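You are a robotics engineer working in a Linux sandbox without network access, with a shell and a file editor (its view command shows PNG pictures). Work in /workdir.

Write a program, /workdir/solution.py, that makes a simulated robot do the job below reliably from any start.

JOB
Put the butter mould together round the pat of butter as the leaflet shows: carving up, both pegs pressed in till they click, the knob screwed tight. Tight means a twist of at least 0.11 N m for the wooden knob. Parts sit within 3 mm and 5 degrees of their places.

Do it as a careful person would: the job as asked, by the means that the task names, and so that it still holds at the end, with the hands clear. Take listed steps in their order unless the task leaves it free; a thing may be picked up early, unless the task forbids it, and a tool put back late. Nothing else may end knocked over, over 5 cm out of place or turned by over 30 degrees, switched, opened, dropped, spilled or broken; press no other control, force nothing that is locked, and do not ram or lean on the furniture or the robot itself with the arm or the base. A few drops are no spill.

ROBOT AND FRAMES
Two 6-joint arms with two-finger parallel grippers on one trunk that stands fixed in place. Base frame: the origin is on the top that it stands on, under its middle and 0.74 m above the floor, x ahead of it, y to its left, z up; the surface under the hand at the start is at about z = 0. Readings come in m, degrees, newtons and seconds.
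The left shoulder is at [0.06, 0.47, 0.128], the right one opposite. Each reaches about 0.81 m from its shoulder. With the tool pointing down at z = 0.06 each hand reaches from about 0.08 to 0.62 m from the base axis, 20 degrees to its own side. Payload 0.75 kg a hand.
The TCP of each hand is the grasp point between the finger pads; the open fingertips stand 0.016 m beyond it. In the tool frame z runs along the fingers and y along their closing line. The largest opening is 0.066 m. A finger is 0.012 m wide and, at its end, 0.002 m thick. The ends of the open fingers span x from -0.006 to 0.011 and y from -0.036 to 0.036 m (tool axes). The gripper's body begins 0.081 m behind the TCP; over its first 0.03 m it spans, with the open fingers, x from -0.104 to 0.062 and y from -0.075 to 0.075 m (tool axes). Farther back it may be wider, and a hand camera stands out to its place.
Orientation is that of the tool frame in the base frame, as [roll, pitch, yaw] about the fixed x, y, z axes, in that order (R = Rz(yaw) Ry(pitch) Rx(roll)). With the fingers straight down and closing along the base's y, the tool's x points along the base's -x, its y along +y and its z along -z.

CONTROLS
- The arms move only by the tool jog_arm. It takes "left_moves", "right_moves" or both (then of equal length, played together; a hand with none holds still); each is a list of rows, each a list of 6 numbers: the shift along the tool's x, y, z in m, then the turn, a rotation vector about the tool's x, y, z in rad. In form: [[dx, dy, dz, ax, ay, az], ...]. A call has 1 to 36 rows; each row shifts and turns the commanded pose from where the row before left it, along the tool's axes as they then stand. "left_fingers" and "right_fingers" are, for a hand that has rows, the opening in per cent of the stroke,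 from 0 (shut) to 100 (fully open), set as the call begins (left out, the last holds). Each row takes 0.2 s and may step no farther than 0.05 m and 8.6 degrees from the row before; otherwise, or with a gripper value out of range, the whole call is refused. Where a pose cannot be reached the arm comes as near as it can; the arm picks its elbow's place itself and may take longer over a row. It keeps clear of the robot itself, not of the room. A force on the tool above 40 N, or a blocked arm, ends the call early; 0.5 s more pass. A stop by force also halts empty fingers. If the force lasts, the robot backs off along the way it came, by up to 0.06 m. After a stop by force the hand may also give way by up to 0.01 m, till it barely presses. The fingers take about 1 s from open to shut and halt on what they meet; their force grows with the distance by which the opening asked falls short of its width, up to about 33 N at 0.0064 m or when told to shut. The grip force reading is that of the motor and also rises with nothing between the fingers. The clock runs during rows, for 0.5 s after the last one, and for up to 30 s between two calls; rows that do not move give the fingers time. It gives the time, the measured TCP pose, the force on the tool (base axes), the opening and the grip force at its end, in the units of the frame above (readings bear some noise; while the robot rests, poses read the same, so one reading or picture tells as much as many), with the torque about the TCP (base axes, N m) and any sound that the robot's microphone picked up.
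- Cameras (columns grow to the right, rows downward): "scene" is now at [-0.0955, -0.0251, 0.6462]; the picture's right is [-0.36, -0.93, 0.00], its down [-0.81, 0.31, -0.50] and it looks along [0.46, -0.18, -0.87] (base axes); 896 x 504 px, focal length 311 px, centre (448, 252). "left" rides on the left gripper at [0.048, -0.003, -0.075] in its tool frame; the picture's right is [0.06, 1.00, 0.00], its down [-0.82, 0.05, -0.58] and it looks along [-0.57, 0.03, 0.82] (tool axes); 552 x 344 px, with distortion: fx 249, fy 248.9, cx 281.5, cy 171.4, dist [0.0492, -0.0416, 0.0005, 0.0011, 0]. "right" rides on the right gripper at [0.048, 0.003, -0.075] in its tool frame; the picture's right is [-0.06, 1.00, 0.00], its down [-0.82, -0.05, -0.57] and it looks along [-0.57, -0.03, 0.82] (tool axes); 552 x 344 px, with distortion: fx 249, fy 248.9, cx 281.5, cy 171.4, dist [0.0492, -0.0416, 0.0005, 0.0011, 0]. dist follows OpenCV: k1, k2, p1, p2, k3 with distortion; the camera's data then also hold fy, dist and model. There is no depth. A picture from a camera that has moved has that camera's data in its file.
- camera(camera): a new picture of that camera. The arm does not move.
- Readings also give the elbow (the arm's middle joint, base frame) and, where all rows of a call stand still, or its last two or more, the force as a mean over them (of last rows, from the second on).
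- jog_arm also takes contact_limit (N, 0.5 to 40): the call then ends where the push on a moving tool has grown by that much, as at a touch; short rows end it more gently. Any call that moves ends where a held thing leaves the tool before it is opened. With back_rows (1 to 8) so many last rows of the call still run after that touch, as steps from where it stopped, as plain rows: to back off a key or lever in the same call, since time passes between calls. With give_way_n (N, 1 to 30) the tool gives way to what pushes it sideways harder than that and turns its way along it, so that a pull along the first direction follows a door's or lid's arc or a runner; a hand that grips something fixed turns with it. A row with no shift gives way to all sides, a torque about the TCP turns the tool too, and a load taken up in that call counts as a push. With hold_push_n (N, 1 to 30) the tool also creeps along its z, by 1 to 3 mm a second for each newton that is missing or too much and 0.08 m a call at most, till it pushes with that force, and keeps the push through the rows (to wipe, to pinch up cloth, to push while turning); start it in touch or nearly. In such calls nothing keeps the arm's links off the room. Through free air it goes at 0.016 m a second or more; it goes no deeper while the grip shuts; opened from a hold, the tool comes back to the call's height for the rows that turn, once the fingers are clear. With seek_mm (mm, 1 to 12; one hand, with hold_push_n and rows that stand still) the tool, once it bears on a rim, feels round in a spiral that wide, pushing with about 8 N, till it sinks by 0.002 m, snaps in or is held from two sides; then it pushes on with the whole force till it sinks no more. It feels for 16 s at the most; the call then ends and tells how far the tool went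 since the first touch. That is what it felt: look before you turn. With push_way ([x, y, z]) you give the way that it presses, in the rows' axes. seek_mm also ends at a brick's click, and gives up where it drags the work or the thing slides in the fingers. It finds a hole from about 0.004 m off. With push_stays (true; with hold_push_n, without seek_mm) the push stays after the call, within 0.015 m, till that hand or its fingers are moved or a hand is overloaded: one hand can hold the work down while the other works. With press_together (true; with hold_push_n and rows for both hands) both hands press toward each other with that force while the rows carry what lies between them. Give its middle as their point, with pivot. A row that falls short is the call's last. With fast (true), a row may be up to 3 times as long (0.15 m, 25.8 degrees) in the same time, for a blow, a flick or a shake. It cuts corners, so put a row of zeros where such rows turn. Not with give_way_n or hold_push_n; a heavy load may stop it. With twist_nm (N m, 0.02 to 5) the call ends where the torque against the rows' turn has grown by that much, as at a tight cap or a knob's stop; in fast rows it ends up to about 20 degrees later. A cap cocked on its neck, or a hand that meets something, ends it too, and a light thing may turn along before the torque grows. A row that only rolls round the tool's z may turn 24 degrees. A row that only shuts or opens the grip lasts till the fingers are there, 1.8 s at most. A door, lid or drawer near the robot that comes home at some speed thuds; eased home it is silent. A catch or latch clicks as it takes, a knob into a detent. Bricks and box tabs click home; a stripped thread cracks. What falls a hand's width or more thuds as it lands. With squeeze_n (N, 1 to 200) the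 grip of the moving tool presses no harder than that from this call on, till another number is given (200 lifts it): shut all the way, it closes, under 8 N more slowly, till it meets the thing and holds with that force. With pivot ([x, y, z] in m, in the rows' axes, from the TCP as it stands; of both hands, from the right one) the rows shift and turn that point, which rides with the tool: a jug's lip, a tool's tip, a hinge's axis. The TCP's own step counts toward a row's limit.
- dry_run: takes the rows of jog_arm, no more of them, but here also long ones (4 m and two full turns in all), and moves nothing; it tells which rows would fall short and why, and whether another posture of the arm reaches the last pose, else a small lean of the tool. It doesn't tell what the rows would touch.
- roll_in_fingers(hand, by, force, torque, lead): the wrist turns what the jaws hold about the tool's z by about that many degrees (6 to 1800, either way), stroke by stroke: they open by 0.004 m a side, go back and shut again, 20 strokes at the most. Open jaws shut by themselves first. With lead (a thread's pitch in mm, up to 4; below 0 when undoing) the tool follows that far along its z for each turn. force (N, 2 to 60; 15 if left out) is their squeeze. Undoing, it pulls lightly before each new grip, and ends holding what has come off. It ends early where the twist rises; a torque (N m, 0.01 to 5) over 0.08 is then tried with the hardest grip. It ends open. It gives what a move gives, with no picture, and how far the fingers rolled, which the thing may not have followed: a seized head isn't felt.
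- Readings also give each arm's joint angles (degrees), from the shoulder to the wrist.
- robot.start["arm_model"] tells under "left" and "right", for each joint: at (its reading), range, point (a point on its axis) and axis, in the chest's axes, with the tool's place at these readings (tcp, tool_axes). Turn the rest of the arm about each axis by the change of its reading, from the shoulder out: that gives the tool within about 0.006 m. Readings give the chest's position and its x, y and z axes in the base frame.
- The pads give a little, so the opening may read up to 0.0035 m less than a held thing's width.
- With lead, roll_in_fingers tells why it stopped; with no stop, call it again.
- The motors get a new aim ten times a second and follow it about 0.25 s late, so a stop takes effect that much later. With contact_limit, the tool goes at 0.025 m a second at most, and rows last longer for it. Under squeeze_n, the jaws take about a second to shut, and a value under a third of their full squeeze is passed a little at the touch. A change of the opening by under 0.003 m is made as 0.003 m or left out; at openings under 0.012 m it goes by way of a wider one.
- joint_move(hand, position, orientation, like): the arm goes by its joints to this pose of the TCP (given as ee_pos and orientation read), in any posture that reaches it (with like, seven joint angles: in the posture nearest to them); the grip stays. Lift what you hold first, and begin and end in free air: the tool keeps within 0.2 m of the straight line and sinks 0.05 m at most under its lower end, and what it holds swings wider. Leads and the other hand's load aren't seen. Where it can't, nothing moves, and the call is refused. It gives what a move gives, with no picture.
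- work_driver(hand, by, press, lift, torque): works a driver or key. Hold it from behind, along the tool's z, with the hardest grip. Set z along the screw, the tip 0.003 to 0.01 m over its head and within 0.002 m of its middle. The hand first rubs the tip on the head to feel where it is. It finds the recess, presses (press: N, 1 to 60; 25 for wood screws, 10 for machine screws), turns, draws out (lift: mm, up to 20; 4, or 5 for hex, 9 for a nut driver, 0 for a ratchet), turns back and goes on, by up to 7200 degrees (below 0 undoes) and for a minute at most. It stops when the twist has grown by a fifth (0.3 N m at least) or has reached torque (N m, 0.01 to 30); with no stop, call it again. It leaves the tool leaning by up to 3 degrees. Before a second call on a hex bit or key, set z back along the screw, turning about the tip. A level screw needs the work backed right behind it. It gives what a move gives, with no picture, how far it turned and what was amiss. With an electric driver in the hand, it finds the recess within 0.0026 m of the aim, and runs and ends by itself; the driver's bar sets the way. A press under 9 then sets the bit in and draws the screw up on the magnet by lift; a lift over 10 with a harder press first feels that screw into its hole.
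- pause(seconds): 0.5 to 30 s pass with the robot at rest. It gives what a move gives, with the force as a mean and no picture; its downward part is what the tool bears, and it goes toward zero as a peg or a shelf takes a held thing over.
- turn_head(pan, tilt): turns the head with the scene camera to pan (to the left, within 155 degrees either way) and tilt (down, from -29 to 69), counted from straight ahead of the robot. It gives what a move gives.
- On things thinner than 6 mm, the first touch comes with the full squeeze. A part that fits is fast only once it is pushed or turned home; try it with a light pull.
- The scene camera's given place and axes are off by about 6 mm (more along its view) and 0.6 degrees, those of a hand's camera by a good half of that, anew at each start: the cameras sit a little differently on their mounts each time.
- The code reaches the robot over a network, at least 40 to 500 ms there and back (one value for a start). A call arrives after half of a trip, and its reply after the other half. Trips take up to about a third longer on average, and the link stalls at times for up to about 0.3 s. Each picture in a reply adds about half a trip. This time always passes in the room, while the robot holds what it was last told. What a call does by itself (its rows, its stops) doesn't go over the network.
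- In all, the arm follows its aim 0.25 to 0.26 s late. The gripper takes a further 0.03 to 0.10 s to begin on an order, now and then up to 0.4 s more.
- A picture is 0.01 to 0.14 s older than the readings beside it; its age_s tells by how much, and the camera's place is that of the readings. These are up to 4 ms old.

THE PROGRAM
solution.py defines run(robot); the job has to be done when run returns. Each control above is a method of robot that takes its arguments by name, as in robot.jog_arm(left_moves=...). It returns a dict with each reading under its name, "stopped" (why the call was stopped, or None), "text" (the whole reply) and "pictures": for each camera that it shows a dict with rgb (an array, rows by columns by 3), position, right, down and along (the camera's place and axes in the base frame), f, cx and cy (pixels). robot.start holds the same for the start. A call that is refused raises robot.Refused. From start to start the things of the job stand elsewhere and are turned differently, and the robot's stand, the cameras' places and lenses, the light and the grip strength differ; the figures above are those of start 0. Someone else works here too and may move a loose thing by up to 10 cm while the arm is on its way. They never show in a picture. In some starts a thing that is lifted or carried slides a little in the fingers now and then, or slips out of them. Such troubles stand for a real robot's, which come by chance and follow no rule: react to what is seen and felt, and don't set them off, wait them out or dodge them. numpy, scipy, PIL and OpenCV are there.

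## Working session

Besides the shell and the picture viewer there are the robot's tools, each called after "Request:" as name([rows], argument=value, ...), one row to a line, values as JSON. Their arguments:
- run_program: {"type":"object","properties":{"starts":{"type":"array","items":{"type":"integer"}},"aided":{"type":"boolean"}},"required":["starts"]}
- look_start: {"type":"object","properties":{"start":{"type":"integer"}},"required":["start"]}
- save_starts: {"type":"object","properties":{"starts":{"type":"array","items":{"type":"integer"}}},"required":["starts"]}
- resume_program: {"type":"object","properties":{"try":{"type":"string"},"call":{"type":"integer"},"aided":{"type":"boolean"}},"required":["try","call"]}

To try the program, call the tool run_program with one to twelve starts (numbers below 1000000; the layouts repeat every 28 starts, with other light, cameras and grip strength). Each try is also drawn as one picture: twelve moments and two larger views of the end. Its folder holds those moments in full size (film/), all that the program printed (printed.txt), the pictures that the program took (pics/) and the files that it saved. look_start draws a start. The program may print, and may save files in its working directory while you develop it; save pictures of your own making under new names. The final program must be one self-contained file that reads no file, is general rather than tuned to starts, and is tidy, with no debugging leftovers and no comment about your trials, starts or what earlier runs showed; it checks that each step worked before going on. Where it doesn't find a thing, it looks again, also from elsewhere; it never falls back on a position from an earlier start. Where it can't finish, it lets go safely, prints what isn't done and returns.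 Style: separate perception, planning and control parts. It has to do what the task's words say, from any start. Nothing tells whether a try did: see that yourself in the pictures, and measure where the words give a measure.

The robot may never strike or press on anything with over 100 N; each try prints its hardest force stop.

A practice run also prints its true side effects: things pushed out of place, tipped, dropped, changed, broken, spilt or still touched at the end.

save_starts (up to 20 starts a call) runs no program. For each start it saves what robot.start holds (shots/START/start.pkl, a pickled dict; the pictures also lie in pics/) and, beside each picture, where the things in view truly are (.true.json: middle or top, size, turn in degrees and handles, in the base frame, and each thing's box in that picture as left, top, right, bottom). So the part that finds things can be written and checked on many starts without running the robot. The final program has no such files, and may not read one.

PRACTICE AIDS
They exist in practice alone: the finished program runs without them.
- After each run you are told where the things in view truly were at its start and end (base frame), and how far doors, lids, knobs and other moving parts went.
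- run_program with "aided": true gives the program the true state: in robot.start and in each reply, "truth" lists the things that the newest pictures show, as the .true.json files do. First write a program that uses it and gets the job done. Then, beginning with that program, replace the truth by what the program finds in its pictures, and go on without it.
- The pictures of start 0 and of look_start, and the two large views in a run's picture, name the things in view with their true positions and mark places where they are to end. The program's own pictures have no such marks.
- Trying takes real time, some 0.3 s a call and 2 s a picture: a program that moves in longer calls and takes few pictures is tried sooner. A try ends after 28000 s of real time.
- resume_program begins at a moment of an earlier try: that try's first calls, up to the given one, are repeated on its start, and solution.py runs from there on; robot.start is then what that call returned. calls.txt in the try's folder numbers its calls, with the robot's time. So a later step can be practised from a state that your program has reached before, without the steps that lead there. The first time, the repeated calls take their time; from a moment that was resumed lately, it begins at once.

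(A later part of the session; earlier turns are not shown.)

```bash
cd /workdir; cat src/h_job.py
```

```text
class Mover:
    """Moves the arms about, takes parts, passes them on and lets them go."""

    def __init__(self, world, arms, observer, planner):
        self.world, self.arms, self.observer, self.planner = world, arms, observer, planner

    def travel(self, arm, goal, **options):
        path = self.planner.path(arm, goal)
        if path is None:
            raise Trouble(f"the {arm.name} arm has no free path")
        arm.follow(path, **options)

    def go(self, arm, goal, **options):
        """Goes through free air; an idle arm that is in the way moves off first."""
        other, (points, room) = self.planner.other(arm), self.planner.load(arm)
        if not other.part and apart(other.tool, rest_of(other))[0] > 0.03:
            crowded = clearance(carry(goal, points), room, self.planner.beside(arm)) < 0.015
            if crowded or self.planner.path(arm, goal) is None:
                self.travel(other, rest_of(other))
        self.travel(arm, goal, **options)

    def park(self, arm):
        if apart(arm.tool, rest_of(arm))[0] < 0.03:
            return
        if self.world.board is None:
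            arm.anchor()
            arm.follow(np.linspace(arm.kinematics.solve(arm.tool), arm.kinematics.solve(rest_of(arm)), 10))
        else:
            self.go(arm, rest_of(arm))

    def seek(self, part, survey):
        """Looks for a lost part from close by, where the scene's picture hints at it."""
        spot, seeds = self.observer.hint(survey, part)
        pictures, self.planner.unseen = [], [(SOMEWHERE, frame(position=spot))]
        try:
            for arm, view in self.planner.lookouts(spot):
                self.park(self.planner.other(arm))
                self.go(arm, view, opening=FULL_OPENING)
                pictures.append(arm.look())
            for arm in self.arms:
                self.park(arm)
        finally:
            self.planner.unseen = []
        if pictures:
            self.observer.search(part, spot, seeds, survey.picture, pictures)

    def aim(self, arm, part, grasp):
        tool = self.planner.pick(arm, part, grasp)[1]
        if tool is None:
            raise Trouble(f"the {part.kind} cannot be gripped as planned")
        return tool

    def approach(self, arm, part, grasp):
        """Brings the open fingers round a part; returns the pose that they were sent to."""
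        self.go(arm, self.planner.view(arm, part.pose[:3, 3], self.aim(arm, part, grasp)), opening=grasp.opening)
        guesses = None if part.propped else rests_near(part.shape, part.pose, self.world.board)
        self.observer.spot(arm, part, 16 * MM, guesses)
        hold = inverse(part.pose) @ self.aim(arm, part, grasp)
        self.go(arm, backed(part.pose @ hold, 0.035))
        for back in (0.012, 0):
            self.observer.spot(arm, part, 6 * MM)
            arm.settle(backed(part.pose @ hold, back), spread([1, 1, 2] if back else [0.8, 0.8, 1.2], 0.5), 3)
        return part.pose @ hold

    def shut(self, arm, part, grasp, tool, squeeze=FULL_SQUEEZE):
        """Shuts the fingers on the part; `tool` is the pose that they were sent to."""
        arm.part, arm.grip = part, inverse(arm.tool) @ part.pose
        arm.taken = Grasp(inverse(part.pose) @ tool @ inverse(grasp.skew), grasp.width)
        arm.fingers(0, squeeze_n=BUTTER_SQUEEZE if part.kind == "butter" else squeeze)
        dbg("shut", arm.opening / MM, "miss", difference(inverse(arm.grip), arm.taken.tool) / spread(1, 1))
        if not arm.holds():
            arm.part = None
            part.doubts += part.holder is None
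            arm.fingers(grasp.opening)
            raise Trouble(f"the fingers did not close on the {part.kind} as they should")
        part.holder, part.doubts = arm, 0

    def fetch(self, arm, part, grasp):
        """Takes a part from where it lies and lifts it clear."""
        part.failed.append((arm, grasp))
        self.shut(arm, part, grasp, self.approach(arm, part, grasp))
        arm.reach(shifted(arm.tool, Z * (self.planner.lift_of(part, part.pose) + 0.01)))
        part.propped = False
        if not arm.holds():
            raise Trouble(f"the {part.kind} did not stay in the fingers")
        part.failed.clear()
        self.observer.in_hand(arm)

    def let_go(self, arm):
        part = arm.part
        arm.trace([arm.tool])
        part.pose = arm.tool @ arm.grip
        arm.fingers(FULL_OPENING if part.kind == "butter" else arm.taken.release)
        part.holder = None if part.holder is arm else part.holder
        arm.part = None
        arm.reach(backed(arm.tool, 0.035))

    def recover(self, arm):
        """After a mishap: finds out whether the hand still holds its part, and draws it clear."""
        arm.wait(1.5)
        part = arm.part
        if part and not arm.holds():
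            arm.part = None
            part.holder = next((other for other in self.arms if other.part is part), None)
            if part.holder is None:
                part.lose(arm.tool @ arm.grip)
        if arm.part and part.seat is not None:
            self.let_go(arm)
        elif arm.part:
            arm.reach(shifted(arm.tool, Z * self.planner.lift_of(part, arm.tool @ arm.grip)), 3 * MM)
            part.propped = False
        elif hand_clearance(arm.tool, arm.opening, self.planner.obstacles() + self.planner.beside(arm), 0.05) < 0.05:
            arm.reach(backed(arm.tool, 0.035))

    def hand_over(self, giver, taker, grasp):
        part = giver.part
        pose = self.planner.meeting(giver, giver.grasp(), taker, grasp)[1]
        if pose is None:
            raise Trouble(f"the {part.kind} cannot be passed on")
        self.go(giver, pose @ inverse(giver.grip))
        self.observer.in_hand(giver, 8 * MM)
        part.pose = giver.tool @ giver.grip
        self.go(taker, backed(part.pose @ grasp.tool, 0.06), opening=grasp.opening + 6 * MM)
        for reach, back in ((12 * MM, 0.025), (5 * MM, 0)):
            self.observer.spot(taker, part, reach)
            taker.settle(backed(part.pose @ grasp.tool, back), spread(1.2, 0.5), 3)
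        self.shut(taker, part, grasp, part.pose @ grasp.tool)
        self.let_go(giver)
        if not taker.holds():
            raise Trouble(f"the {part.kind} did not stay in the fingers")
        self.park(giver)
        self.observer.in_hand(taker, 6 * MM)

    def put_down(self, arm, stop):
        """Stands the held part on the table."""
        tool = self.planner.pick(arm, arm.part, arm.grasp(), stop)[1]
        stop = stop if tool is None else tool @ arm.grip
        self.go(arm, shifted(stop, Z * 0.025) @ inverse(arm.grip))
        self.observer.in_hand(arm, 8 * MM)
        arm.reach(shifted(stop, -Z * 2 * MM) @ inverse(arm.grip), 3 * MM)
        dbg("put down", difference(arm.tool @ arm.grip, stop) / spread(1, 1))
        self.let_go(arm)

    def give_up(self, arm):
        """Sets down whatever the hand holds, on free ground if it gets there."""
        part = arm.part
        with contextlib.suppress(Trouble):
            stops = self.planner.free_spots(part, (arm.tool @ arm.grip)[:3, :3])
            stop = next((stop for stop in stops if strain(arm, stop @ inverse(arm.grip)) < 6), None)
            if stop is not None:
                self.go(arm, shifted(stop, Z * 0.025) @ inverse(arm.grip))
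        points, room = self.planner.load(arm)
        things, drop = self.planner.obstacles(), 0
        while clearance(carry(shifted(arm.tool, -Z * drop), points), 0 * room, things) > 0:
            drop += MM
        arm.reach(shifted(arm.tool, -Z * drop), 3 * MM)
        self.let_go(arm)
        part.lose(part.pose)


class Fitter:
    """Brings a held part into its place in the mould. Places are poses in the base's frame."""

    def __init__(self, world, observer, planner, mover):
        self.world, self.observer, self.planner, self.mover = world, observer, planner, mover

    def standing(self, arm, place):
        """The held part's pose in its place's frame."""
        return inverse(self.world.base.pose @ place) @ arm.tool @ arm.grip

    def tool_for(self, arm, place, pose):
        return self.world.base.pose @ place @ pose @ inverse(arm.grip)

    def sight(self, arm, place, slack=3 * MM):
        if not arm.holds():
            raise Trouble(f"the {arm.part.kind} did not stay in the fingers")
        self.observer.sight(arm, self.planner.other(arm), slack)
        dbg("stands", difference(self.standing(arm, place), np.eye(4)) / spread(1, 1))
        return self.standing(arm, place)

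    def hover(self, arm, seat):
        """Brings the held part over its seat and the free arm's camera to it; returns the part's place."""
        planner, part = self.planner, arm.part
        place = planner.put(arm, part, arm.grasp(), seat)[1]
        if place is None:
            raise Trouble(f"the {part.kind} cannot be put in as it is held")
        poses = [frame(position=Z * ENTRY[part.kind]), np.eye(4)]
        for mouth in MOUTHS[part.kind][:1]:
            poses[:0] = [mouth.pose(planner.corners(arm, inverse(arm.grip), place, mouth)[0][1], 0)]
        if part.kind == "knob":
            poses += [at(0, 0, 0, yaw) for yaw in span(SWEEP, 35)]
        tools = [self.tool_for(arm, place, pose) for pose in poses]
        self.mover.go(arm, shifted(tools[0], Z * HOVER))
        self.mover.go(planner.other(arm), planner.watch(arm, tools), opening=FULL_OPENING)
        self.sight(arm, place, 12 * MM)
        return place

    def feed(self, arm, place, poses, step=1.5):
        """Takes the held part slowly through poses in its place's frame."""
        tools = [self.tool_for(arm, place, pose) for pose in poses]
        arm.trace([tool for a, b in zip(tools, tools[1:]) for tool in line(a, b, step * MM, 1.5 * DEG)])

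    def enter(self, arm, place, mouth):
        """Feeds the held part into an opening, corner first."""
        signs = self.planner.corners(arm, inverse(arm.grip), place, mouth)[0][1]
        for dip, inset in ((2, 1), (2.4, 1.4), (2.4, 0.7), (3, 1), (1.5, 1.4), (3, 1.8)):
            arm.reach(self.tool_for(arm, place, mouth.pose(signs, -5 * MM, 1, -inset)), 3 * MM)
            self.sight(arm, place)
            for depth, within in ((-3, spread([1.2, 1.2, 1.5], 0.6)), (dip, spread([1.8, 1.8, 0.8], 1))):
                start = mouth.pose(signs, depth * MM, 1, -inset)
                arm.settle(self.tool_for(arm, place, start), within, 3)
            for poses, corners in zip(mouth.way_in(signs, dip * MM), ([signs], mouth.choices)):
                self.feed(arm, place, [start] + poses)
                start, standing = poses[-1], self.sight(arm, place)
                sunk = min(mouth.sunk(corner, standing) for corner in corners)
                wanted = min(mouth.sunk(signs, start), mouth.deepest(arm.grip))
                dbg("sunk", sunk / MM, "of", wanted / MM)
                if sunk < max(0.45 * wanted, wanted - 4.5 * MM):
                    break
            else:
                return
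            arm.trim = np.zeros(6)
            arm.reach(shifted(arm.tool, Z * (mouth.sunk(signs, standing) + 5 * MM)), 3 * MM)
        raise Trouble(f"the {arm.part.kind} finds no way in")

    def lay_on(self, arm, place):
        """Lowers the held part squarely on to its place."""
        arm.reach(self.tool_for(arm, place, at(0, 0, 8)), 3 * MM)
        self.sight(arm, place)
        arm.settle(self.tool_for(arm, place, at(0, 0, 5)), spread([0.6, 0.6, 1.5], 0.5))
        self.feed(arm, place, [at(0, 0, 5), at(0, 0, -1.5)], 1)

    def drop_into(self, arm, place, rim, depth, lift):
        """Feeds the held peg straight into a hole; heights are over its place, in millimetres."""
        for x, y in [(0, 0), (0, 0), (1, 0), (-1, 0), (0, 1), (0, -1), (1, 1), (-1, -1)]:
            arm.reach(self.tool_for(arm, place, at(0, 0, rim + lift)), 3 * MM)
            self.sight(arm, place, 5 * MM)
            arm.settle(self.tool_for(arm, place, at(x, y, rim + 3.5)), spread([0.7, 0.7, 1.5], 0.5), 3)
            self.feed(arm, place, [at(x, y, rim + 3.5), at(x, y, rim - depth)])
            height = self.standing(arm, place)[2, 3] / MM
            dbg("peg", (x, y), difference(self.standing(arm, place), np.eye(4)) / spread(1, 1), arm.force)
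            if height < rim - 0.45 * depth:
                return
        raise Trouble("the peg finds no way in")

    def press_home(self, arm, place):
        """Pushes on the peg's head with the shut fingertips till it clicks."""
        rotation, top = arm.tool[:3, :3], (self.world.base.pose @ place)[:3, 3]
        tips = np.array([FINGER_TIP, FINGER_HEEL]) * [1, 0, 1] @ rotation.T
        head = frame(rotation, top - np.average(tips, 0, np.exp((tips[:, 2].min() - tips[:, 2]) / (1.5 * MM))))
        for _ in range(3):
            if arm.clicked():
                return
            arm.reach(shifted(head, Z * 0.025))
            arm.fingers(0)
            arm.settle(shifted(head, Z * 8 * MM), spread([1, 1, 1.5], 0.5))
            arm.reach(shifted(head, Z * 3.5 * MM), 2 * MM)
            for force in range(9, 31, 3):
                arm.press(shifted(head, Z * 3.5 * MM), [force - 4.5, force - 3, force - 1.5, force][2 * (force > 9):])
                dbg("press", force, arm.force, difference(arm.tool, head) / spread(1, 1), arm.heard)
                if arm.clicked():
                    break
            arm.reach(shifted(head, Z * 0.03))
        if not arm.clicked():
            raise Trouble("the peg does not click")

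    def stroke(self, arm, place, height, start, end, orbit=0):
        """The tool poses that turn the knob from one angle to another, clockwise from above for a growing one."""
        angles = np.linspace(start, end, int(abs(end - start) / 8) + 2)[1:]
        return [self.tool_for(arm, place, at(orbit * np.cos(angle / 20), orbit * np.sin(angle / 20), height, -angle))
                for angle in angles]

    def catch_thread(self, arm, place):
        """Starts the held knob on its stud, and pulls lightly to see the plate come along."""
        knob, plate, angle = arm.part, self.world.of_kind("plate")[0], 0
        for orbit in (0, 1.5, 2.5, 1.5):
            arm.trace(self.stroke(arm, place, 14, angle, -SWEEP))
            self.sight(arm, place)
            arm.settle(self.tool_for(arm, place, at(0, 0, 9, SWEEP)), spread([0.7, 0.7, 1.5], 0.5), 3)
            self.feed(arm, place, [at(0, 0, 9, SWEEP), at(0, 0, 4, SWEEP)], 1)
            arm.screw(self.stroke(arm, place, 3, -SWEEP, SWEEP, orbit), 1.5)
            knob.seat, angle = place, SWEEP
            arm.reach(self.tool_for(arm, place, at(0, 0, 14, -angle)), 2 * MM)
            dbg("lifted", difference(self.standing(arm, place), np.eye(4)) / spread(1, 1))
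            if self.observer.risen(plate, 10 * MM):
                return self.feed(arm, place, [at(0, 0, 14, -angle), at(0, 0, 3, -angle)])
            knob.seat = None
        raise Trouble("the knob does not catch its thread")

    def spin(self, arm, place, height, idle):
        """Turns the knob for one stroke or till it is snug, which it returns; notes the twists of free turning."""
        for angle in range(-SWEEP, SWEEP, SWEEP // 2):
            if arm.screw(self.stroke(arm, place, height, angle, angle + SWEEP // 2), twist_nm=SNUG) or arm.twist > SNUG:
                return True
            idle.append(arm.twist)
        return False

    def wrench(self, arm, place, height, idle):
        """Turns the snug knob on in small steps, till it has twice taken a tight twist; returns the twists."""
        twists = [0, 0]
        for angle in range(-SWEEP, 48 - SWEEP, 6):
            if sorted(twists)[-2] < TIGHT:
                arm.screw(self.stroke(arm, place, height, angle, angle + 6))
                twists.append(arm.twist - np.median(idle))
        dbg("twists", np.array(twists), "idle", np.array(idle))
        return sorted(twists)

    def tighten(self):
        """Screws the started knob down stroke by stroke, till it is tight."""
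        knob, grasp = self.world.of_kind("knob")[0], grasps_of("knob")[0]
        arm = min(self.planner.arms, key=lambda arm: self.planner.pick(arm, knob, grasp)[0])
        self.mover.park(self.planner.other(arm))
        tool = self.mover.approach(arm, knob, grasp)
        place = inverse(self.world.base.pose) @ tool @ inverse(grasp.tool)
        proud = np.clip((place[2, 3] - knob.seat[2, 3]) / MM, 0, 5)
        squeeze, idle, snug = SCREWING_SQUEEZE, [0.04], False
        for count in range(16):
            arm.grip, height = inverse(grasp.tool), -min(0.85 * count, proud)
            arm.fingers(grasp.width + 9 * MM)
            angle = -np.arctan2(*self.standing(arm, place)[1::-1, 0]) / DEG
            arm.trace(self.stroke(arm, place, height, angle, -SWEEP))
            self.mover.shut(arm, knob, grasp, tool, squeeze)
            arm.grip = inverse(grasp.tool)
            dbg("stroke", count, snug, angle, proud, arm.opening / MM, self.standing(arm, place)[:3, 3] / MM)
            if not snug:
                snug = self.spin(arm, place, height, idle)
                continue
            twists = self.wrench(arm, place, height, idle)
            if twists[-2] >= TIGHT:
                self.mover.let_go(arm)
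                self.check(arm, knob, knob.seat)
                self.world.tight = True
                return
            snug = twists[-3] > SNUG / 2
            squeeze = FULL_SQUEEZE if snug else squeeze
        raise Trouble("the knob does not get tight")

    def check(self, arm, part, place):
        """Makes sure that a part that has been let go sits in its place, looking from afar if need be."""
        for again in (False, True):
            if again:
                self.mover.go(arm, self.planner.view(arm, part.pose[:3, 3]), opening=FULL_OPENING)
            try:
                part.pose = self.observer.inspect(arm, self.planner.other(arm), part, place)
            except Trouble:
                continue
            seat = inverse(self.world.base.pose) @ part.pose
            corners = box_points(part.shape.bounds, 1)[1::2]
            miss = np.abs(carry(seat, corners) - carry(place, corners)).max(0)
            dbg("SEATED", part.kind, difference(seat, place) / spread(1, 1), miss / MM)
            if np.all(miss < np.array(SEATED.get(part.kind, (3, 3, 3.5))) * MM):
                part.seat = seat if part.kind == "butter" else place
                part.pose = self.world.base.pose @ part.seat
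                return
        raise Trouble(f"the {part.kind} does not sit in its place")

    def fit(self, arm, seat):
        part = arm.part
        place = self.hover(arm, seat)
        arm.heard = ""
        for mouth in MOUTHS[part.kind]:
            self.enter(arm, place, mouth)
        if part.kind == "end":
            arm.reach(self.tool_for(arm, place, frame(position=Z * LET_GO["end"])), 3 * MM)
        elif part.kind == "butter":
            self.lay_on(arm, place)
        elif part.kind == "peg":
            self.drop_into(arm, place, 81, 8, 6)
            self.drop_into(arm, place, 13, 10, 32)
        elif part.kind == "knob":
            self.catch_thread(arm, place)
        part.propped = True
        self.mover.let_go(arm)
        if part.kind == "peg":
            self.press_home(arm, place)
        if part.kind != "knob":
            self.check(arm, part, place)


class Job:
    """Takes the steps of the leaflet in turn."""

    # How many steps are taken at the most, and how often each is attempted.
    STEPS, ATTEMPTS = 16, 9

    # Tilt, lean and spin of the hand for the views that calibrate an arm.
    CALIBRATION_VIEWS = [(15, 0, 0), (35, -20, 50), (5, 20, 110), (30, 22, -50), (10, -22, -110), (45, 0, 0),
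                         (0, 0, 50), (25, 0, -25)]

    def __init__(self, robot):
        self.robot, self.world = robot, World()
        self.arms = [Arm(robot, "left"), Arm(robot, "right")]
        self.observer, self.planner = Observer(self.world, self.arms), Planner(self.world, self.arms)
        self.mover = Mover(self.world, self.arms, self.observer, self.planner)
        self.fitter = Fitter(self.world, self.observer, self.planner, self.mover)

    def survey(self):
        """Looks over the table, from other places too as long as a part is missing; returns the first look."""
        for arm in self.arms:
            self.mover.park(arm)
        surveys = []
        for pan in (0, 25, -25):
            self.robot.turn_head(pan=pan, tilt=58)
            surveys.append(self.observer.scene(self.robot.camera(camera="scene")["pictures"]["scene"]))
            self.observer.take_stock(surveys[-1])
            if all(part.pose is not None or part.doubts > 1 for part in self.world.parts):
                break
        return surveys[0]

    def locate(self, kind):
        """Finds out where the parts lie, and returns those of this kind that are still to be seated."""
        survey, parts = self.survey(), [part for part in self.world.of_kind(kind) if part.seat is None]
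        for part in self.world.loose():
            if part.pose is None and (part in parts or not part.sought):
                self.mover.seek(part, survey)
        if any(part.pose is None and len(part.sought) < 2 for part in parts) or all(p.pose is None for p in parts):
            raise Trouble(f"the {kind} is nowhere to be seen")
        parts = [part for part in parts if part.pose is not None]
        for part in parts:
            part.backdrop = Backdrop(survey.picture, part)
        return parts

    def calibrate(self):
        """Learns each arm's errors from views of the base, which must stay where it is meanwhile."""
        world, start = self.world, self.robot.start
        for arm in self.arms:
            self.mover.park(arm)
            arm.calibration = Calibration(arm.name, arm.kinematics)
        world.forget()
        self.survey()
        if world.base.pose is None:
            raise Trouble("the base is nowhere to be seen")
        surveyed = world.base.pose = levelled(world.base.pose, BASE_TOP)
        for arm in self.arms:
            arm.calibration.fit_mount(start["pictures"][arm.name], start[arm.name + "_opening"])
            for view in self.CALIBRATION_VIEWS:
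                goal = aimed(arm, world.base.pose[:3, 3], *view, 0.26)
                if strain(arm, goal) < 6 and len(arm.calibration.views) < 6:
                    self.mover.go(arm, goal)
                    self.observer.calibration_view(arm, surveyed)
            self.mover.park(arm)
        calibrated = world.base.pose
        world.move_all(calibrated @ inverse(surveyed))
        self.survey()
        if world.base.pose is not calibrated or min(len(arm.calibration.views) for arm in self.arms) < 3:
            raise Trouble("the hands' cameras do not see the base where it was")

    def take(self, kind):
        """Gets a part into the hand that will seat it; returns that arm and the seat."""
        for _ in range(3):
            parts = [arm.part for arm in self.arms if arm.part]
            if parts and self.world.base.doubts:
                self.survey()
            parts = parts or self.locate(kind)
            route = self.planner.route(parts, self.world.open_seats(kind))
            if route.part is None:
                for part in parts:
                    if part.holder is not None:
                        self.mover.give_up(part.holder)
                    part.lose(part.pose)
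                raise Trouble(f"the hands cannot bring the {kind} to its place")
            dbg("ROUTE", kind, route.cost, *[f"{a.name} {g.tool[2, 2]:.2f}" for a, g in route.holds], route.stop is not None)
            arm, grasp = route.holds[0]
            if not arm.part:
                self.mover.fetch(arm, route.part, grasp)
            for taker, grasp in route.holds[1:]:
                self.mover.hand_over(arm, taker, grasp)
                arm = taker
            if route.stop is None:
                return arm, route.seat
            self.mover.put_down(arm, route.stop)
        raise Trouble(f"the {kind} does not get any nearer to its place")

    def step(self):
        """Fits the next part."""
        kind = self.world.undone()[0]
        if self.world.open_seats(kind):
            self.fitter.fit(*self.take(kind))
        if kind == "knob":
            self.fitter.tighten()
        dbg("DONE", kind)

    def start_over(self):
        """Puts down what the hands hold, and looks whether a seated part has been knocked out of its place."""
        for arm in self.arms:
            if arm.part:
                self.mover.give_up(arm)
        for part in self.world.unsecured():
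            self.survey()
            arm = min(self.arms, key=lambda arm: np.linalg.norm(arm.kinematics.shoulder - part.pose[:3, 3]))
            self.mover.go(arm, self.planner.view(arm, part.pose[:3, 3]), opening=FULL_OPENING)
            try:
                self.fitter.check(arm, part, part.seat)
            except Trouble:
                if self.world.base.doubts:
                    raise
                part.seat = None
                part.lose(part.pose)

    def persist(self, action):
        """Does something; takes it up afresh after a mishap, and starts over at every third of the same sort."""
        mishaps = []
        while len(mishaps) < self.ATTEMPTS:
            try:
                for arm in self.arms if mishaps else ():
                    self.mover.recover(arm)
                if mishaps and mishaps.count(mishaps[-1]) % 3 == 0:
                    self.start_over()
                return action()
            except (Trouble, self.robot.Refused) as trouble:
                print(f"Mishap: {trouble}.")
                dbg("MISHAP", trouble)
                mishaps.append(str(trouble))
        raise Trouble("too many mishaps")

    def clear_hands(self):
        for arm in self.arms:
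            with contextlib.suppress(Trouble, self.robot.Refused):
                self.mover.recover(arm)
                if arm.part:
                    self.mover.give_up(arm)
                self.mover.park(arm)

    def work(self):
        with contextlib.suppress(Trouble):
            self.persist(self.calibrate)
            for _ in range(self.STEPS):
                if self.world.undone():
                    self.persist(self.step)
        self.clear_hands()
        undone = self.world.undone()
        print(f"Not done: {', '.join(undone)}." if undone else "The mould is together and its knob is tight.")


def run(robot):
    Job(robot).work()
```

```bash
cd /workdir; cat src/d_world.py; cat src/b_models.py
```

```text
class Part:
    """What is known of a part: where it is, and whether it is in a hand, in its seat or propped up by a rack or so."""

    def __init__(self, kind, pose=None, propped=False):
        self.kind, self.shape, self.pose, self.propped = kind, SHAPES[kind], pose, propped
        self.seat = self.holder = self.backdrop = self.last = None
        self.doubts, self.failed, self.sought = 0, [], []

    def lose(self, last):
        """Notes that the part has to be sought, and where it was last."""
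        self.doubts, self.last = 2, last

    def failures(self, arm, grasp):
        """How often this arm has failed to get the part with a like grasp."""
        return sum(one is arm and apart(other.tool, grasp.tool)[1] < 25 * DEG for one, other in self.failed)


class World:
    """The things on the table as last seen."""

    LOOSE = ("base", "butter", "plate", "block", "yoke", "yoke", "knob")

    def __init__(self):
        self.forget()

    def forget(self):
        self.board, self.tight = None, False
        self.parts = [Part(kind) for kind in self.LOOSE]
        self.parts += [Part(kind, propped=True) for kind in RACKED for _ in RACKED[kind]]
        self.base = self.parts[0]

    def of_kind(self, kind):
        return [part for part in self.parts if part.kind == kind]

    def loose(self):
        """The parts that lie about by themselves, or may do so."""
        return [part for part in self.parts
                if part.seat is None and part.holder is None and (part.doubts or not part.propped)]

    def set_board(self, pose):
        self.board = levelled(pose, BOARD_TOP)
        for kind in RACKED:
            for part, place in zip(self.of_kind(kind), RACKED[kind]):
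                if part.propped:
                    part.pose = self.board @ place

    def move_base(self, pose):
        """Takes the seated parts along."""
        self.base.pose = pose
        for part in self.parts:
            if part.seat is not None:
                part.pose = pose @ part.seat

    def move_all(self, motion):
        """Moves all but the base."""
        self.board = motion @ self.board
        for part in self.parts[1:]:
            if part.pose is not None:
                part.pose = motion @ part.pose

    def mould(self):
        """The base with the boards that are seated in it as one shape, and the parts that make it up."""
        parts = [part for part in self.parts if part.seat is not None and part.kind in ("block", "side", "end")]
        return Group([(self.base.shape, np.eye(4))] + [(part.shape, part.seat) for part in parts]), [self.base] + parts

    def open_seats(self, kind):
        return [seat for seat in SEATS[kind] if all(apart(part.seat, seat)[0] > 0.02 for part in self.of_kind(kind)
                                                    if part.seat is not None)]

    def unsecured(self):
        """The seated parts that a knock may shift, since no later part holds them yet."""
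        return [part for kind, holder in HELD_BY.items() for part in self.of_kind(kind) if part.seat is not None
                and all(other.seat is None or apart(other.seat, part.seat)[0] > 0.1 for other in self.of_kind(holder))]

    def undone(self):
        """The kinds of part that are still to be fitted, in the leaflet's order."""
        return [kind for kind in SEATS if self.open_seats(kind) or kind == "knob" and not self.tight]

    def props(self, kind):
        """The free places in racks and in the mould where a part of this kind can stand."""
        places = [self.board @ place for place in RACKED.get(kind, [])]
        places += [self.base.pose @ seat for seat in self.open_seats(kind)]
        return [place for place in places if all(part.pose is None or apart(part.pose, place)[0] > 0.02
                                                 for part in self.of_kind(kind))]

    def things(self, *but):
        """Shapes and poses of all that stands on the table."""
        return ([(SHAPES["board"], self.board), (LEAFLET[0], self.board @ LEAFLET[1])]
                + [(part.shape, part.pose) for part in self.parts
                   if part.pose is not None and part.holder is None and part not in but])


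def levelled(pose, height):
    return frame(turn(Z * np.arctan2(pose[1, 0], pose[0, 0])), [pose[0, 3], pose[1, 3], height])


class Calibration:
    """How an arm's true joint angles and its camera's true mount differ from the readings."""

    MOUNTS = {"left": frame(turn([-0.4901, -0.4604, 1.4583]), [0.0478, -0.0028, -0.0743]),
              "right": frame(turn([-0.4695, -0.4968, 1.5731]), [0.048, 0.0031, -0.0744])}
    PRIOR = np.array([2.5] * 6 + [0.7] * 3) * DEG

    def __init__(self, name, kinematics):
        self.kinematics = kinematics
        self.read_mount = self.mount = self.MOUNTS[name]
        self.terms = np.zeros(9)
        self.views = []
        self.board_redness = None

    def error(self, q, terms=None):
        """True less read angles: an offset for each joint, and a sag for the three that carry weight."""
        terms = self.terms if terms is None else terms
        upper, fore, hand = np.sin(np.cumsum([q[1] + Kinematics.BEND, q[2] - Kinematics.BEND, q[4]]))
        sag = terms[6:] * [upper + 0.6 * fore + 0.2 * hand - 1, fore + 0.4 * hand - 1, hand]
        return terms[:6] + [0, sag[0], sag[1], 0, sag[2], 0]

    def true_angles(self, read_pose, terms=None):
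        q = self.kinematics.solve(read_pose)
        return q + self.error(q, terms)

    def read_angles(self, q):
        return q - self.error(q - self.error(q))

    def fit_mount(self, data, opening):
        """Finds the camera's place on the hand from a picture of the open fingers."""
        picture = Picture(data)
        picture.pose = self.read_mount
        grid = pose_grid(np.eye(4), [span(9 * MM, MM)] * 3)
        fit = best_fit(picture, finger_shape(opening), grid, weights(spread(3, 0.25)))
        dbg("mount", fit.quality, difference(fit.pose, np.eye(4)) / spread(1, 1))
        if fit.quality > 0.5:
            self.mount = inverse(fit.pose) @ self.read_mount


def fit_joints(calibrations, base):
    """Fits the arms' joint errors and the base's pose to all views of the base; returns that pose."""
    def base_pose(x):
        return nudged(base, np.r_[x[-3:-1], 0, 0, 0, x[-1]])

    def misses(x):
        out = [x[-3:] / [0.01, 0.01, 2 * DEG]]
        for calibration, terms in zip(calibrations, x[:-3].reshape(-1, 9)):
            out.append(terms / calibration.PRIOR)
            for read_pose, seen in calibration.views:
                tool = calibration.kinematics.forward(calibration.true_angles(read_pose, terms))
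                out.append(difference(tool @ calibration.mount @ seen, base_pose(x)) / spread(0.7, 0.15))
        return np.concatenate(out)

    guess = np.r_[np.concatenate([c.terms for c in calibrations]), np.zeros(3)]
    x = least_squares(misses, guess, x_scale=0.01).x
    x = least_squares(misses, x, x_scale=0.01, loss="cauchy", f_scale=3).x
    for calibration, terms in zip(calibrations, x[:-3].reshape(-1, 9)):
        calibration.terms = terms
    return base_pose(x)

# ======================================================================
# Models of the things (millimetres; a part's origin is the middle of its top)
# ======================================================================


class Solid:
    """Boxes that hide what lies behind them and are in the way."""

    def __init__(self, boxes):
        self.boxes = np.array(boxes)
        self.bounds = np.array([self.boxes[:, 0].min(0), self.boxes[:, 1].max(0)])


class Shape(Solid):
    """A solid of boxes less boxes, or a turned profile, with the edges that pictures show.

    Marks are thin lines that help to find the shape but not to measure it; their edge numbers are negative.
    """

    def __init__(self, add=(), cut=(), circles=(), lines=(), marks=(), profile=None, rounding=0):
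        self.rounding = rounding * MM
        self.profile = None if profile is None else np.array(profile, float) * MM
        segments = [np.array(line, float) * MM for line in lines]
        circles = [np.array(circle, float) * MM for circle in circles]
        if profile is None:
            boxes, edges = self.carve(add, cut)
            segments += [edge - np.sign(edge - boxes[0].mean(0)) * self.rounding for edge in edges]
        else:
            pairs = zip(profile, profile[1:])
            boxes = [box(-r, r, -r, r, z0, z1) for (r0, z0), (r1, z1) in pairs for r in [0.42 * (r0 + r1)]
                     if z0 > z1]
            circles += [np.array([0, 0, z, r]) for r, z in self.profile]
        pieces = [self.along_line(*segment) for segment in segments]
        pieces += [self.along_circle(*circle) for circle in circles]
        marks = [self.along_line(*np.array(mark, float) * MM) for mark in marks]
        self.points, self.tangents, edge = self.joined(marks + pieces)
        self.edge = edge - len(marks)
        super().__init__(boxes)
        self.skin = np.concatenate([box_points(b, 8 * MM) for b in self.boxes])
        self.core = np.concatenate([0.6 * box_points(b, 12 * MM) + 0.4 * b.mean(0) for b in self.boxes])

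    @staticmethod
    def carve(add, cut):
        """Boxes that fill the solid, and its edges."""
        corners = np.array(list(add) + list(cut))
        grid = [np.unique(corners[:, :, axis].round(7)) for axis in range(3)]
        middles = np.stack(np.meshgrid(*[(g[1:] + g[:-1]) / 2 for g in grid], indexing="ij"), -1)
        full = np.zeros(middles.shape[:3], bool)
        for boxes, value in ((add, True), (cut, False)):
            for low, high in boxes:
                full[np.all((middles > low) & (middles < high), -1)] = value
        edges = []
        for axis in range(3):
            i, j = [other for other in range(3) if other != axis]
            cells = np.pad(full, 1).astype(int).transpose(i, j, axis)
            sharp = (cells[1:, 1:] + cells[:-1, 1:] + cells[1:, :-1] + cells[:-1, :-1]) % 2
            for a, b in zip(*np.nonzero(sharp.any(2))):
                for ends in np.nonzero(np.diff(sharp[a, b]))[0].reshape(-1, 2):
                    edge = np.zeros((2, 3))
                    edge[:, i], edge[:, j], edge[:, axis] = grid[i][a], grid[j][b], grid[axis][ends]
                    edges.append(edge)
        boxes, left = [], full.copy()
        while left.any():
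            low = np.array(np.unravel_index(np.argmax(left), left.shape))
            high = low + 1
            for axis, step in enumerate(np.eye(3, dtype=int)):
                while high[axis] < full.shape[axis] and full[tuple(map(slice, low, high + step))].all():
                    high = high + step
                while low[axis] > 0 and full[tuple(map(slice, low - step, high))].all():
                    low = low - step
            left[tuple(map(slice, low, high))] = False
            boxes.append([[grid[axis][corner[axis]] for axis in range(3)] for corner in (low, high)])
        return np.array(boxes), edges

    @staticmethod
    def along_line(start, end):
        length = np.linalg.norm(end - start)
        count = int(np.clip(length / (1.5 * MM), 1, 45))
        margin = min(0.5, 0.7 * MM / length)
        share = margin + (1 - 2 * margin) * (np.arange(count) + 0.5) / count
        return start + (end - start) * share[:, None], np.tile(unit(end - start), (count, 1))

    @staticmethod
    def along_circle(x, y, z, radius):
        angle = np.linspace(0, 2 * np.pi, int(np.clip(radius * 4 / MM, 12, 40)), endpoint=False)
        cos, sin, zero = np.cos(angle), np.sin(angle), 0 * angle
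        return [x, y, z] + radius * np.c_[cos, sin, zero], np.c_[-sin, cos, zero]

    @staticmethod
    def joined(pieces):
        edge = np.concatenate([[k] * len(points) for k, (points, _) in enumerate(pieces)])
        return np.concatenate([p for p, _ in pieces]), np.concatenate([t for _, t in pieces]), edge

    def outline(self, eye):
        """The edge points that the shape itself leaves in sight, their tangents and edge numbers."""
        points, tangents, edge = self.points, self.tangents, self.edge
        if self.profile is not None:
            points, tangents, edge, seen = self.turned_outline(eye)
        elif self.rounding:
            outward = np.sign(points - self.bounds.mean(0)) * (1 - np.abs(tangents))
            normal = unit(np.cross(tangents, eye - points))
            normal *= np.sign((normal * outward).sum(1))[:, None]
            points, seen = points + normal * self.rounding, (normal * outward > -1e-6).all(1)
        else:
            seen = ~behind(points, eye, self.boxes)
        return points[seen], tangents[seen], edge[seen]

    def turned_outline(self, eye):
        """The top's rim, and the line along which the smooth surface turns away from the eye."""
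        (radii, heights), points = self.profile.T, self.points
        slopes = np.diff(np.r_[[[0, 0]], self.profile, [[0, heights[-1]]]], axis=0)
        outward = (unit(points[:, :2]) * (eye - points)[:, :2]).sum(1)
        facing = [slopes[k, 0] * (eye - points)[:, 2] > slopes[k, 1] * outward for k in (self.edge, self.edge + 1)]
        keep = (facing[0] != facing[1]) | (self.edge == 0)
        points, tangents, edge = points[keep], self.tangents[keep], np.minimum(self.edge[keep], 1)
        bearing, distance = np.arctan2(eye[1], eye[0]), np.hypot(eye[0], eye[1]) + 1e-9
        for (r0, z0), (r1, z1) in zip(self.profile, self.profile[1:]):
            cos = (r0 + (r1 - r0) / (z1 - z0 - 1e-9) * (eye[2] - z0)) / distance
            for side in (1, -1) if abs(cos) < 1 else ():
                out = turn(Z * (bearing + side * np.arccos(cos))) @ X
                more, along = self.along_line(out * r0 + Z * z0, out * r1 + Z * z1)
                points, tangents = np.r_[points, more], np.r_[tangents, side * along]
                edge = np.r_[edge, [1] * len(more)]
        probe = points + unit(eye - points) * np.geomspace(0.5 * MM, 0.11, 40)[:, None, None]
        radius = np.interp(-probe[..., 2], -heights, radii, left=0, right=0)
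        return points, tangents, edge, ~(np.hypot(probe[..., 0], probe[..., 1]) < radius - 0.03 * MM).any(0)


class Group(Solid):
    """Shapes that stand square to one another, as one shape."""

    def __init__(self, members):
        self.members = members
        super().__init__([np.sort(carry(pose, b), axis=0) for shape, pose in members for b in shape.boxes])
        self.core = np.concatenate([carry(pose, shape.core) for shape, pose in members])

    def outline(self, eye):
        pieces = []
        for k, (shape, pose) in enumerate(self.members):
            points, tangents, edge = shape.outline(carry(inverse(pose), eye[None])[0])
            pieces.append((carry(pose, points), tangents @ pose[:3, :3].T, np.where(edge < 0, edge, edge + 1000 * k)))
        points, tangents, edge = map(np.concatenate, zip(*pieces))
        seen = ~behind(points, eye, self.boxes)
        return points[seen], tangents[seen], edge[seen]


def both_ends(*boxes):
    return [b for one in boxes for b in (one, np.sort(one * [-1, 1, 1], axis=0))]


def both_sides(*boxes):
    return [b for one in boxes for b in (one, np.sort(one * [1, -1, 1], axis=0))]


BOARD_TOP, BASE_TOP = 12 * MM, 32 * MM
SHAPES = {
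    "base": Shape([box(-105, 105, -60, 60, -20, 0)],
                  [box(-49.9, 49.9, -29.9, 29.9, -4, 1)] + both_sides(box(-30.4, 30.4, 31.6, 40.4, -12, 1)),
                  circles=[(73, 0, 0, 4.3), (-73, 0, 0, 4.3)]),
    "block": Shape([box(-49.5, 49.5, -29.5, 29.5, -12, 0)], circles=[(0, 0, 0, 5.2)],
                   marks=[[(-41, y, 0), (41, y, 0)] for y in (-23.9, 23.9)]
                   + [[(x, -20, 0), (x, 20, 0)] for x in (-44.4, 44.4)]),
    "butter": Shape([box(-47, 47, -27, 27, -40, 0)], rounding=4.2),
    "side": Shape([box(-90, 90, -6, 6, -62, 0), box(-30, 30, -4, 4, -72, -62)],
                  both_ends(box(49.6, 58.6, 1, 7, -63, 1), box(64.6, 81.5, -7, 7, -8, 1))),
    "end": Shape([box(-4, 4, -34.5, 34.5, -62, 0)]),
    "yoke": Shape([box(-8, 8, -53, 53, -34, 0)], [box(-9, 9, -43, 43, -35, -14)], circles=[(0, 0, 0, 4.6)]),
    "peg": Shape(profile=[(5, 0), (9, -4), (9, -15), (4, -15), (4, -92.5), (3.4, -94.6), (2, -96), (0.1, -96.5)]),
    "plate": Shape([box(-49, 49, -29, 29, -12, 0)]),
    "knob": Shape(profile=[(12, 0), (16, -5), (15.1, -17.7), (10.2, -23), (9.8, -32)]),
    "board": Shape([box(-155, 155, -420, 420, -12, 0), box(23, 127, -280, -190, 0, 14),
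                    box(-127, -43, -223, -147, 0, 16), box(69, 101, -50, 50, 0, 34.5)]),
}

# What else is in the way: the leaflet (in the work board's frame), the table, the camera's pole and the arms' feet.
LEAFLET = Solid([box(0, 20, -235, 235, 0, 300)]), at(165, 272, -12) @ frame(turn(Y * 28 * DEG))
TABLE = Solid([box(-500, 1200, -1200, 1200, -500, 0)]), np.eye(4)
STANDS = Solid([box(-52, 52, -25, 25, 0, 50), box(-46, 46, -42, 42, 0, 50), box(-29, 29, -51, 51, 0, 50),
                box(-60, 39, -36, 36, 0, 150), box(-90, 22, -25, 25, 0, 400)]
               + both_sides(box(-150, 110, 365, 575, 0, 22), box(0, 170, 420, 530, 0, 22),
                            box(-20, 140, 392, 548, 0, 170))), np.eye(4)

FOREARM = Solid([box(-30, 330, -35, 35, -35, 35)])

# Log red over green, log blue over green and log green, each against the work board's.
RED_WOOD, PALE_WOOD, DARK_WOOD = (1.35, -1.16, -0.3), (0.69, -0.69, 1.1), (1.1, -0.7, -1.4)
COLOURS = {"base": RED_WOOD, "plate": RED_WOOD, "butter": (0.52, -1.44, 1.5), "yoke": DARK_WOOD,
           "knob": DARK_WOOD, "block": PALE_WOOD, "side": PALE_WOOD, "end": PALE_WOOD, "peg": PALE_WOOD}

# Where the racks hold their parts, in the work board's frame.
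RACKED = {"side": [at(43, -235, 76, -90), at(107, -235, 76, -90)],
          "end": [at(-85, -161, 62, -90), at(-85, -209, 62, -90)],
          "peg": [at(85, 28, 96.5), at(85, -28, 96.5)]}

# Where the parts belong, in the base's frame and in the leaflet's order, and the turns that leave each as it is.
SEATS = {"block": [at(0, 0, 8)], "butter": [at(0, 0, 48)], "side": [at(0, -36, 62), at(0, 36, 62, 180)],
         "end": [at(54.1, 0, 62), at(-54.1, 0, 62)], "yoke": [at(73, 0, 68), at(-73, 0, 68)],
         "peg": [at(73, 0, 83.5), at(-73, 0, 83.5)], "plate": [at(0, 0, 60)], "knob": [at(0, 0, 94)]}
ROUND = [at(0, 0, 0, yaw) for yaw in range(0, 360, 20)]
ALIKE = {kind: {"side": ROUND[:1], "peg": ROUND, "knob": ROUND}.get(kind, ROUND[::9]) for kind in SEATS}

# The later parts that keep a seated part from being knocked out of its place.
HELD_BY = {"block": "butter", "butter": "end", "side": "end", "yoke": "peg"}

# The ways in which a loose part may lie.
ON_X_FACE, ON_Y_FACE = turn(Y * 90 * DEG), turn(X * 90 * DEG)
LYING = {"yoke": [EYE, ON_X_FACE], "side": [ON_Y_FACE, ON_Y_FACE.T], "end": [ON_X_FACE], "peg": [ON_X_FACE]}

# The room that a lost part may take up round the spot where it is sought, and the work board in tiles.
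SOMEWHERE = Solid([box(-110, 110, -110, 110, -40, 75)])
TILES = Solid([box(x - 15, x + 15, y - 16, y + 16, -1, 0) for x in span(135, 27) for y in span(400, 25)])

FULL_OPENING = 0.066

# The edges of a finger that its camera sees, from the finger's inner face.
FINGER_TIP, FINGER_HEEL = np.array([9.13, 0.23, 17.19]) * MM, np.array([-0.82, -0.25, 15.99]) * MM
FINGER_INNER, FINGER_OUTER = np.array([-21.35, 5.53, -40]) * MM, np.array([15.18, 15.58, -15]) * MM
FINGER_END, PADS = np.array([4, 0, 16.5]) * MM, np.array([4, 0, 11.5]) * MM


def on_finger(points, side, opening):
    return points * [1, side, 1] + Y * side * opening / 2


def finger_shape(opening):
    lines = [(FINGER_TIP, FINGER_HEEL), (FINGER_HEEL, FINGER_INNER), (FINGER_TIP, FINGER_OUTER)]
    return Shape([box(-1, 1, -1, 1, -301, -300)],
                 lines=[on_finger(np.array(line), side, opening) / MM for line in lines for side in (1, -1)])


@functools.lru_cache(None)
def hand_model(opening):
    """The hand as a shape, and points on it with the room that each of them needs."""
    levels = np.array([17, 14, 10, 5, 0, -8, -18, -30, -42, -56, -74.0])
    back = np.interp(-levels, [-17, 42, 56, 74], [-1, -33, -33, -22])
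    front = np.interp(-levels, [-17, 42, 56, 74], [9.5, 26, 26, 22])
    inner = opening / MM / 2 + np.interp(-levels, [-10, 42], [0, 4])
    outer = opening / MM / 2 + np.interp(-levels, [-17, 42], [2, 29])
    finger = np.array([(x, side * y, z) for z, x0, x1, y0, y1 in zip(levels, back, front, inner, outer)
                       for x in np.linspace(x0, x1, 5) for y in (y0, y1) for side in (1, -1)]) * MM
    body = [box(-28, 28, -76, 76, -106, -74), box(35, 63, -13, 13, -88, -62),
            box(-110, -28, -23, 23, -137, -82), box(-35, 35, -38, 38, -225, -106)]
    points = np.concatenate([finger] + [box_points(b, 14 * MM) for b in body])
    slabs = both_sides(*[box(back[k + 1], front[k + 1], inner[k], outer[k + 1], levels[k + 1], levels[k])
                         for k in range(len(levels) - 1)])
    return Solid(np.array(slabs + body)), points, np.interp(-points[:, 2], [-0.005, 0.07], [0, 0.007])


def hand_at(tool, opening):
    return hand_model(round(opening, 3))[0], tool
```

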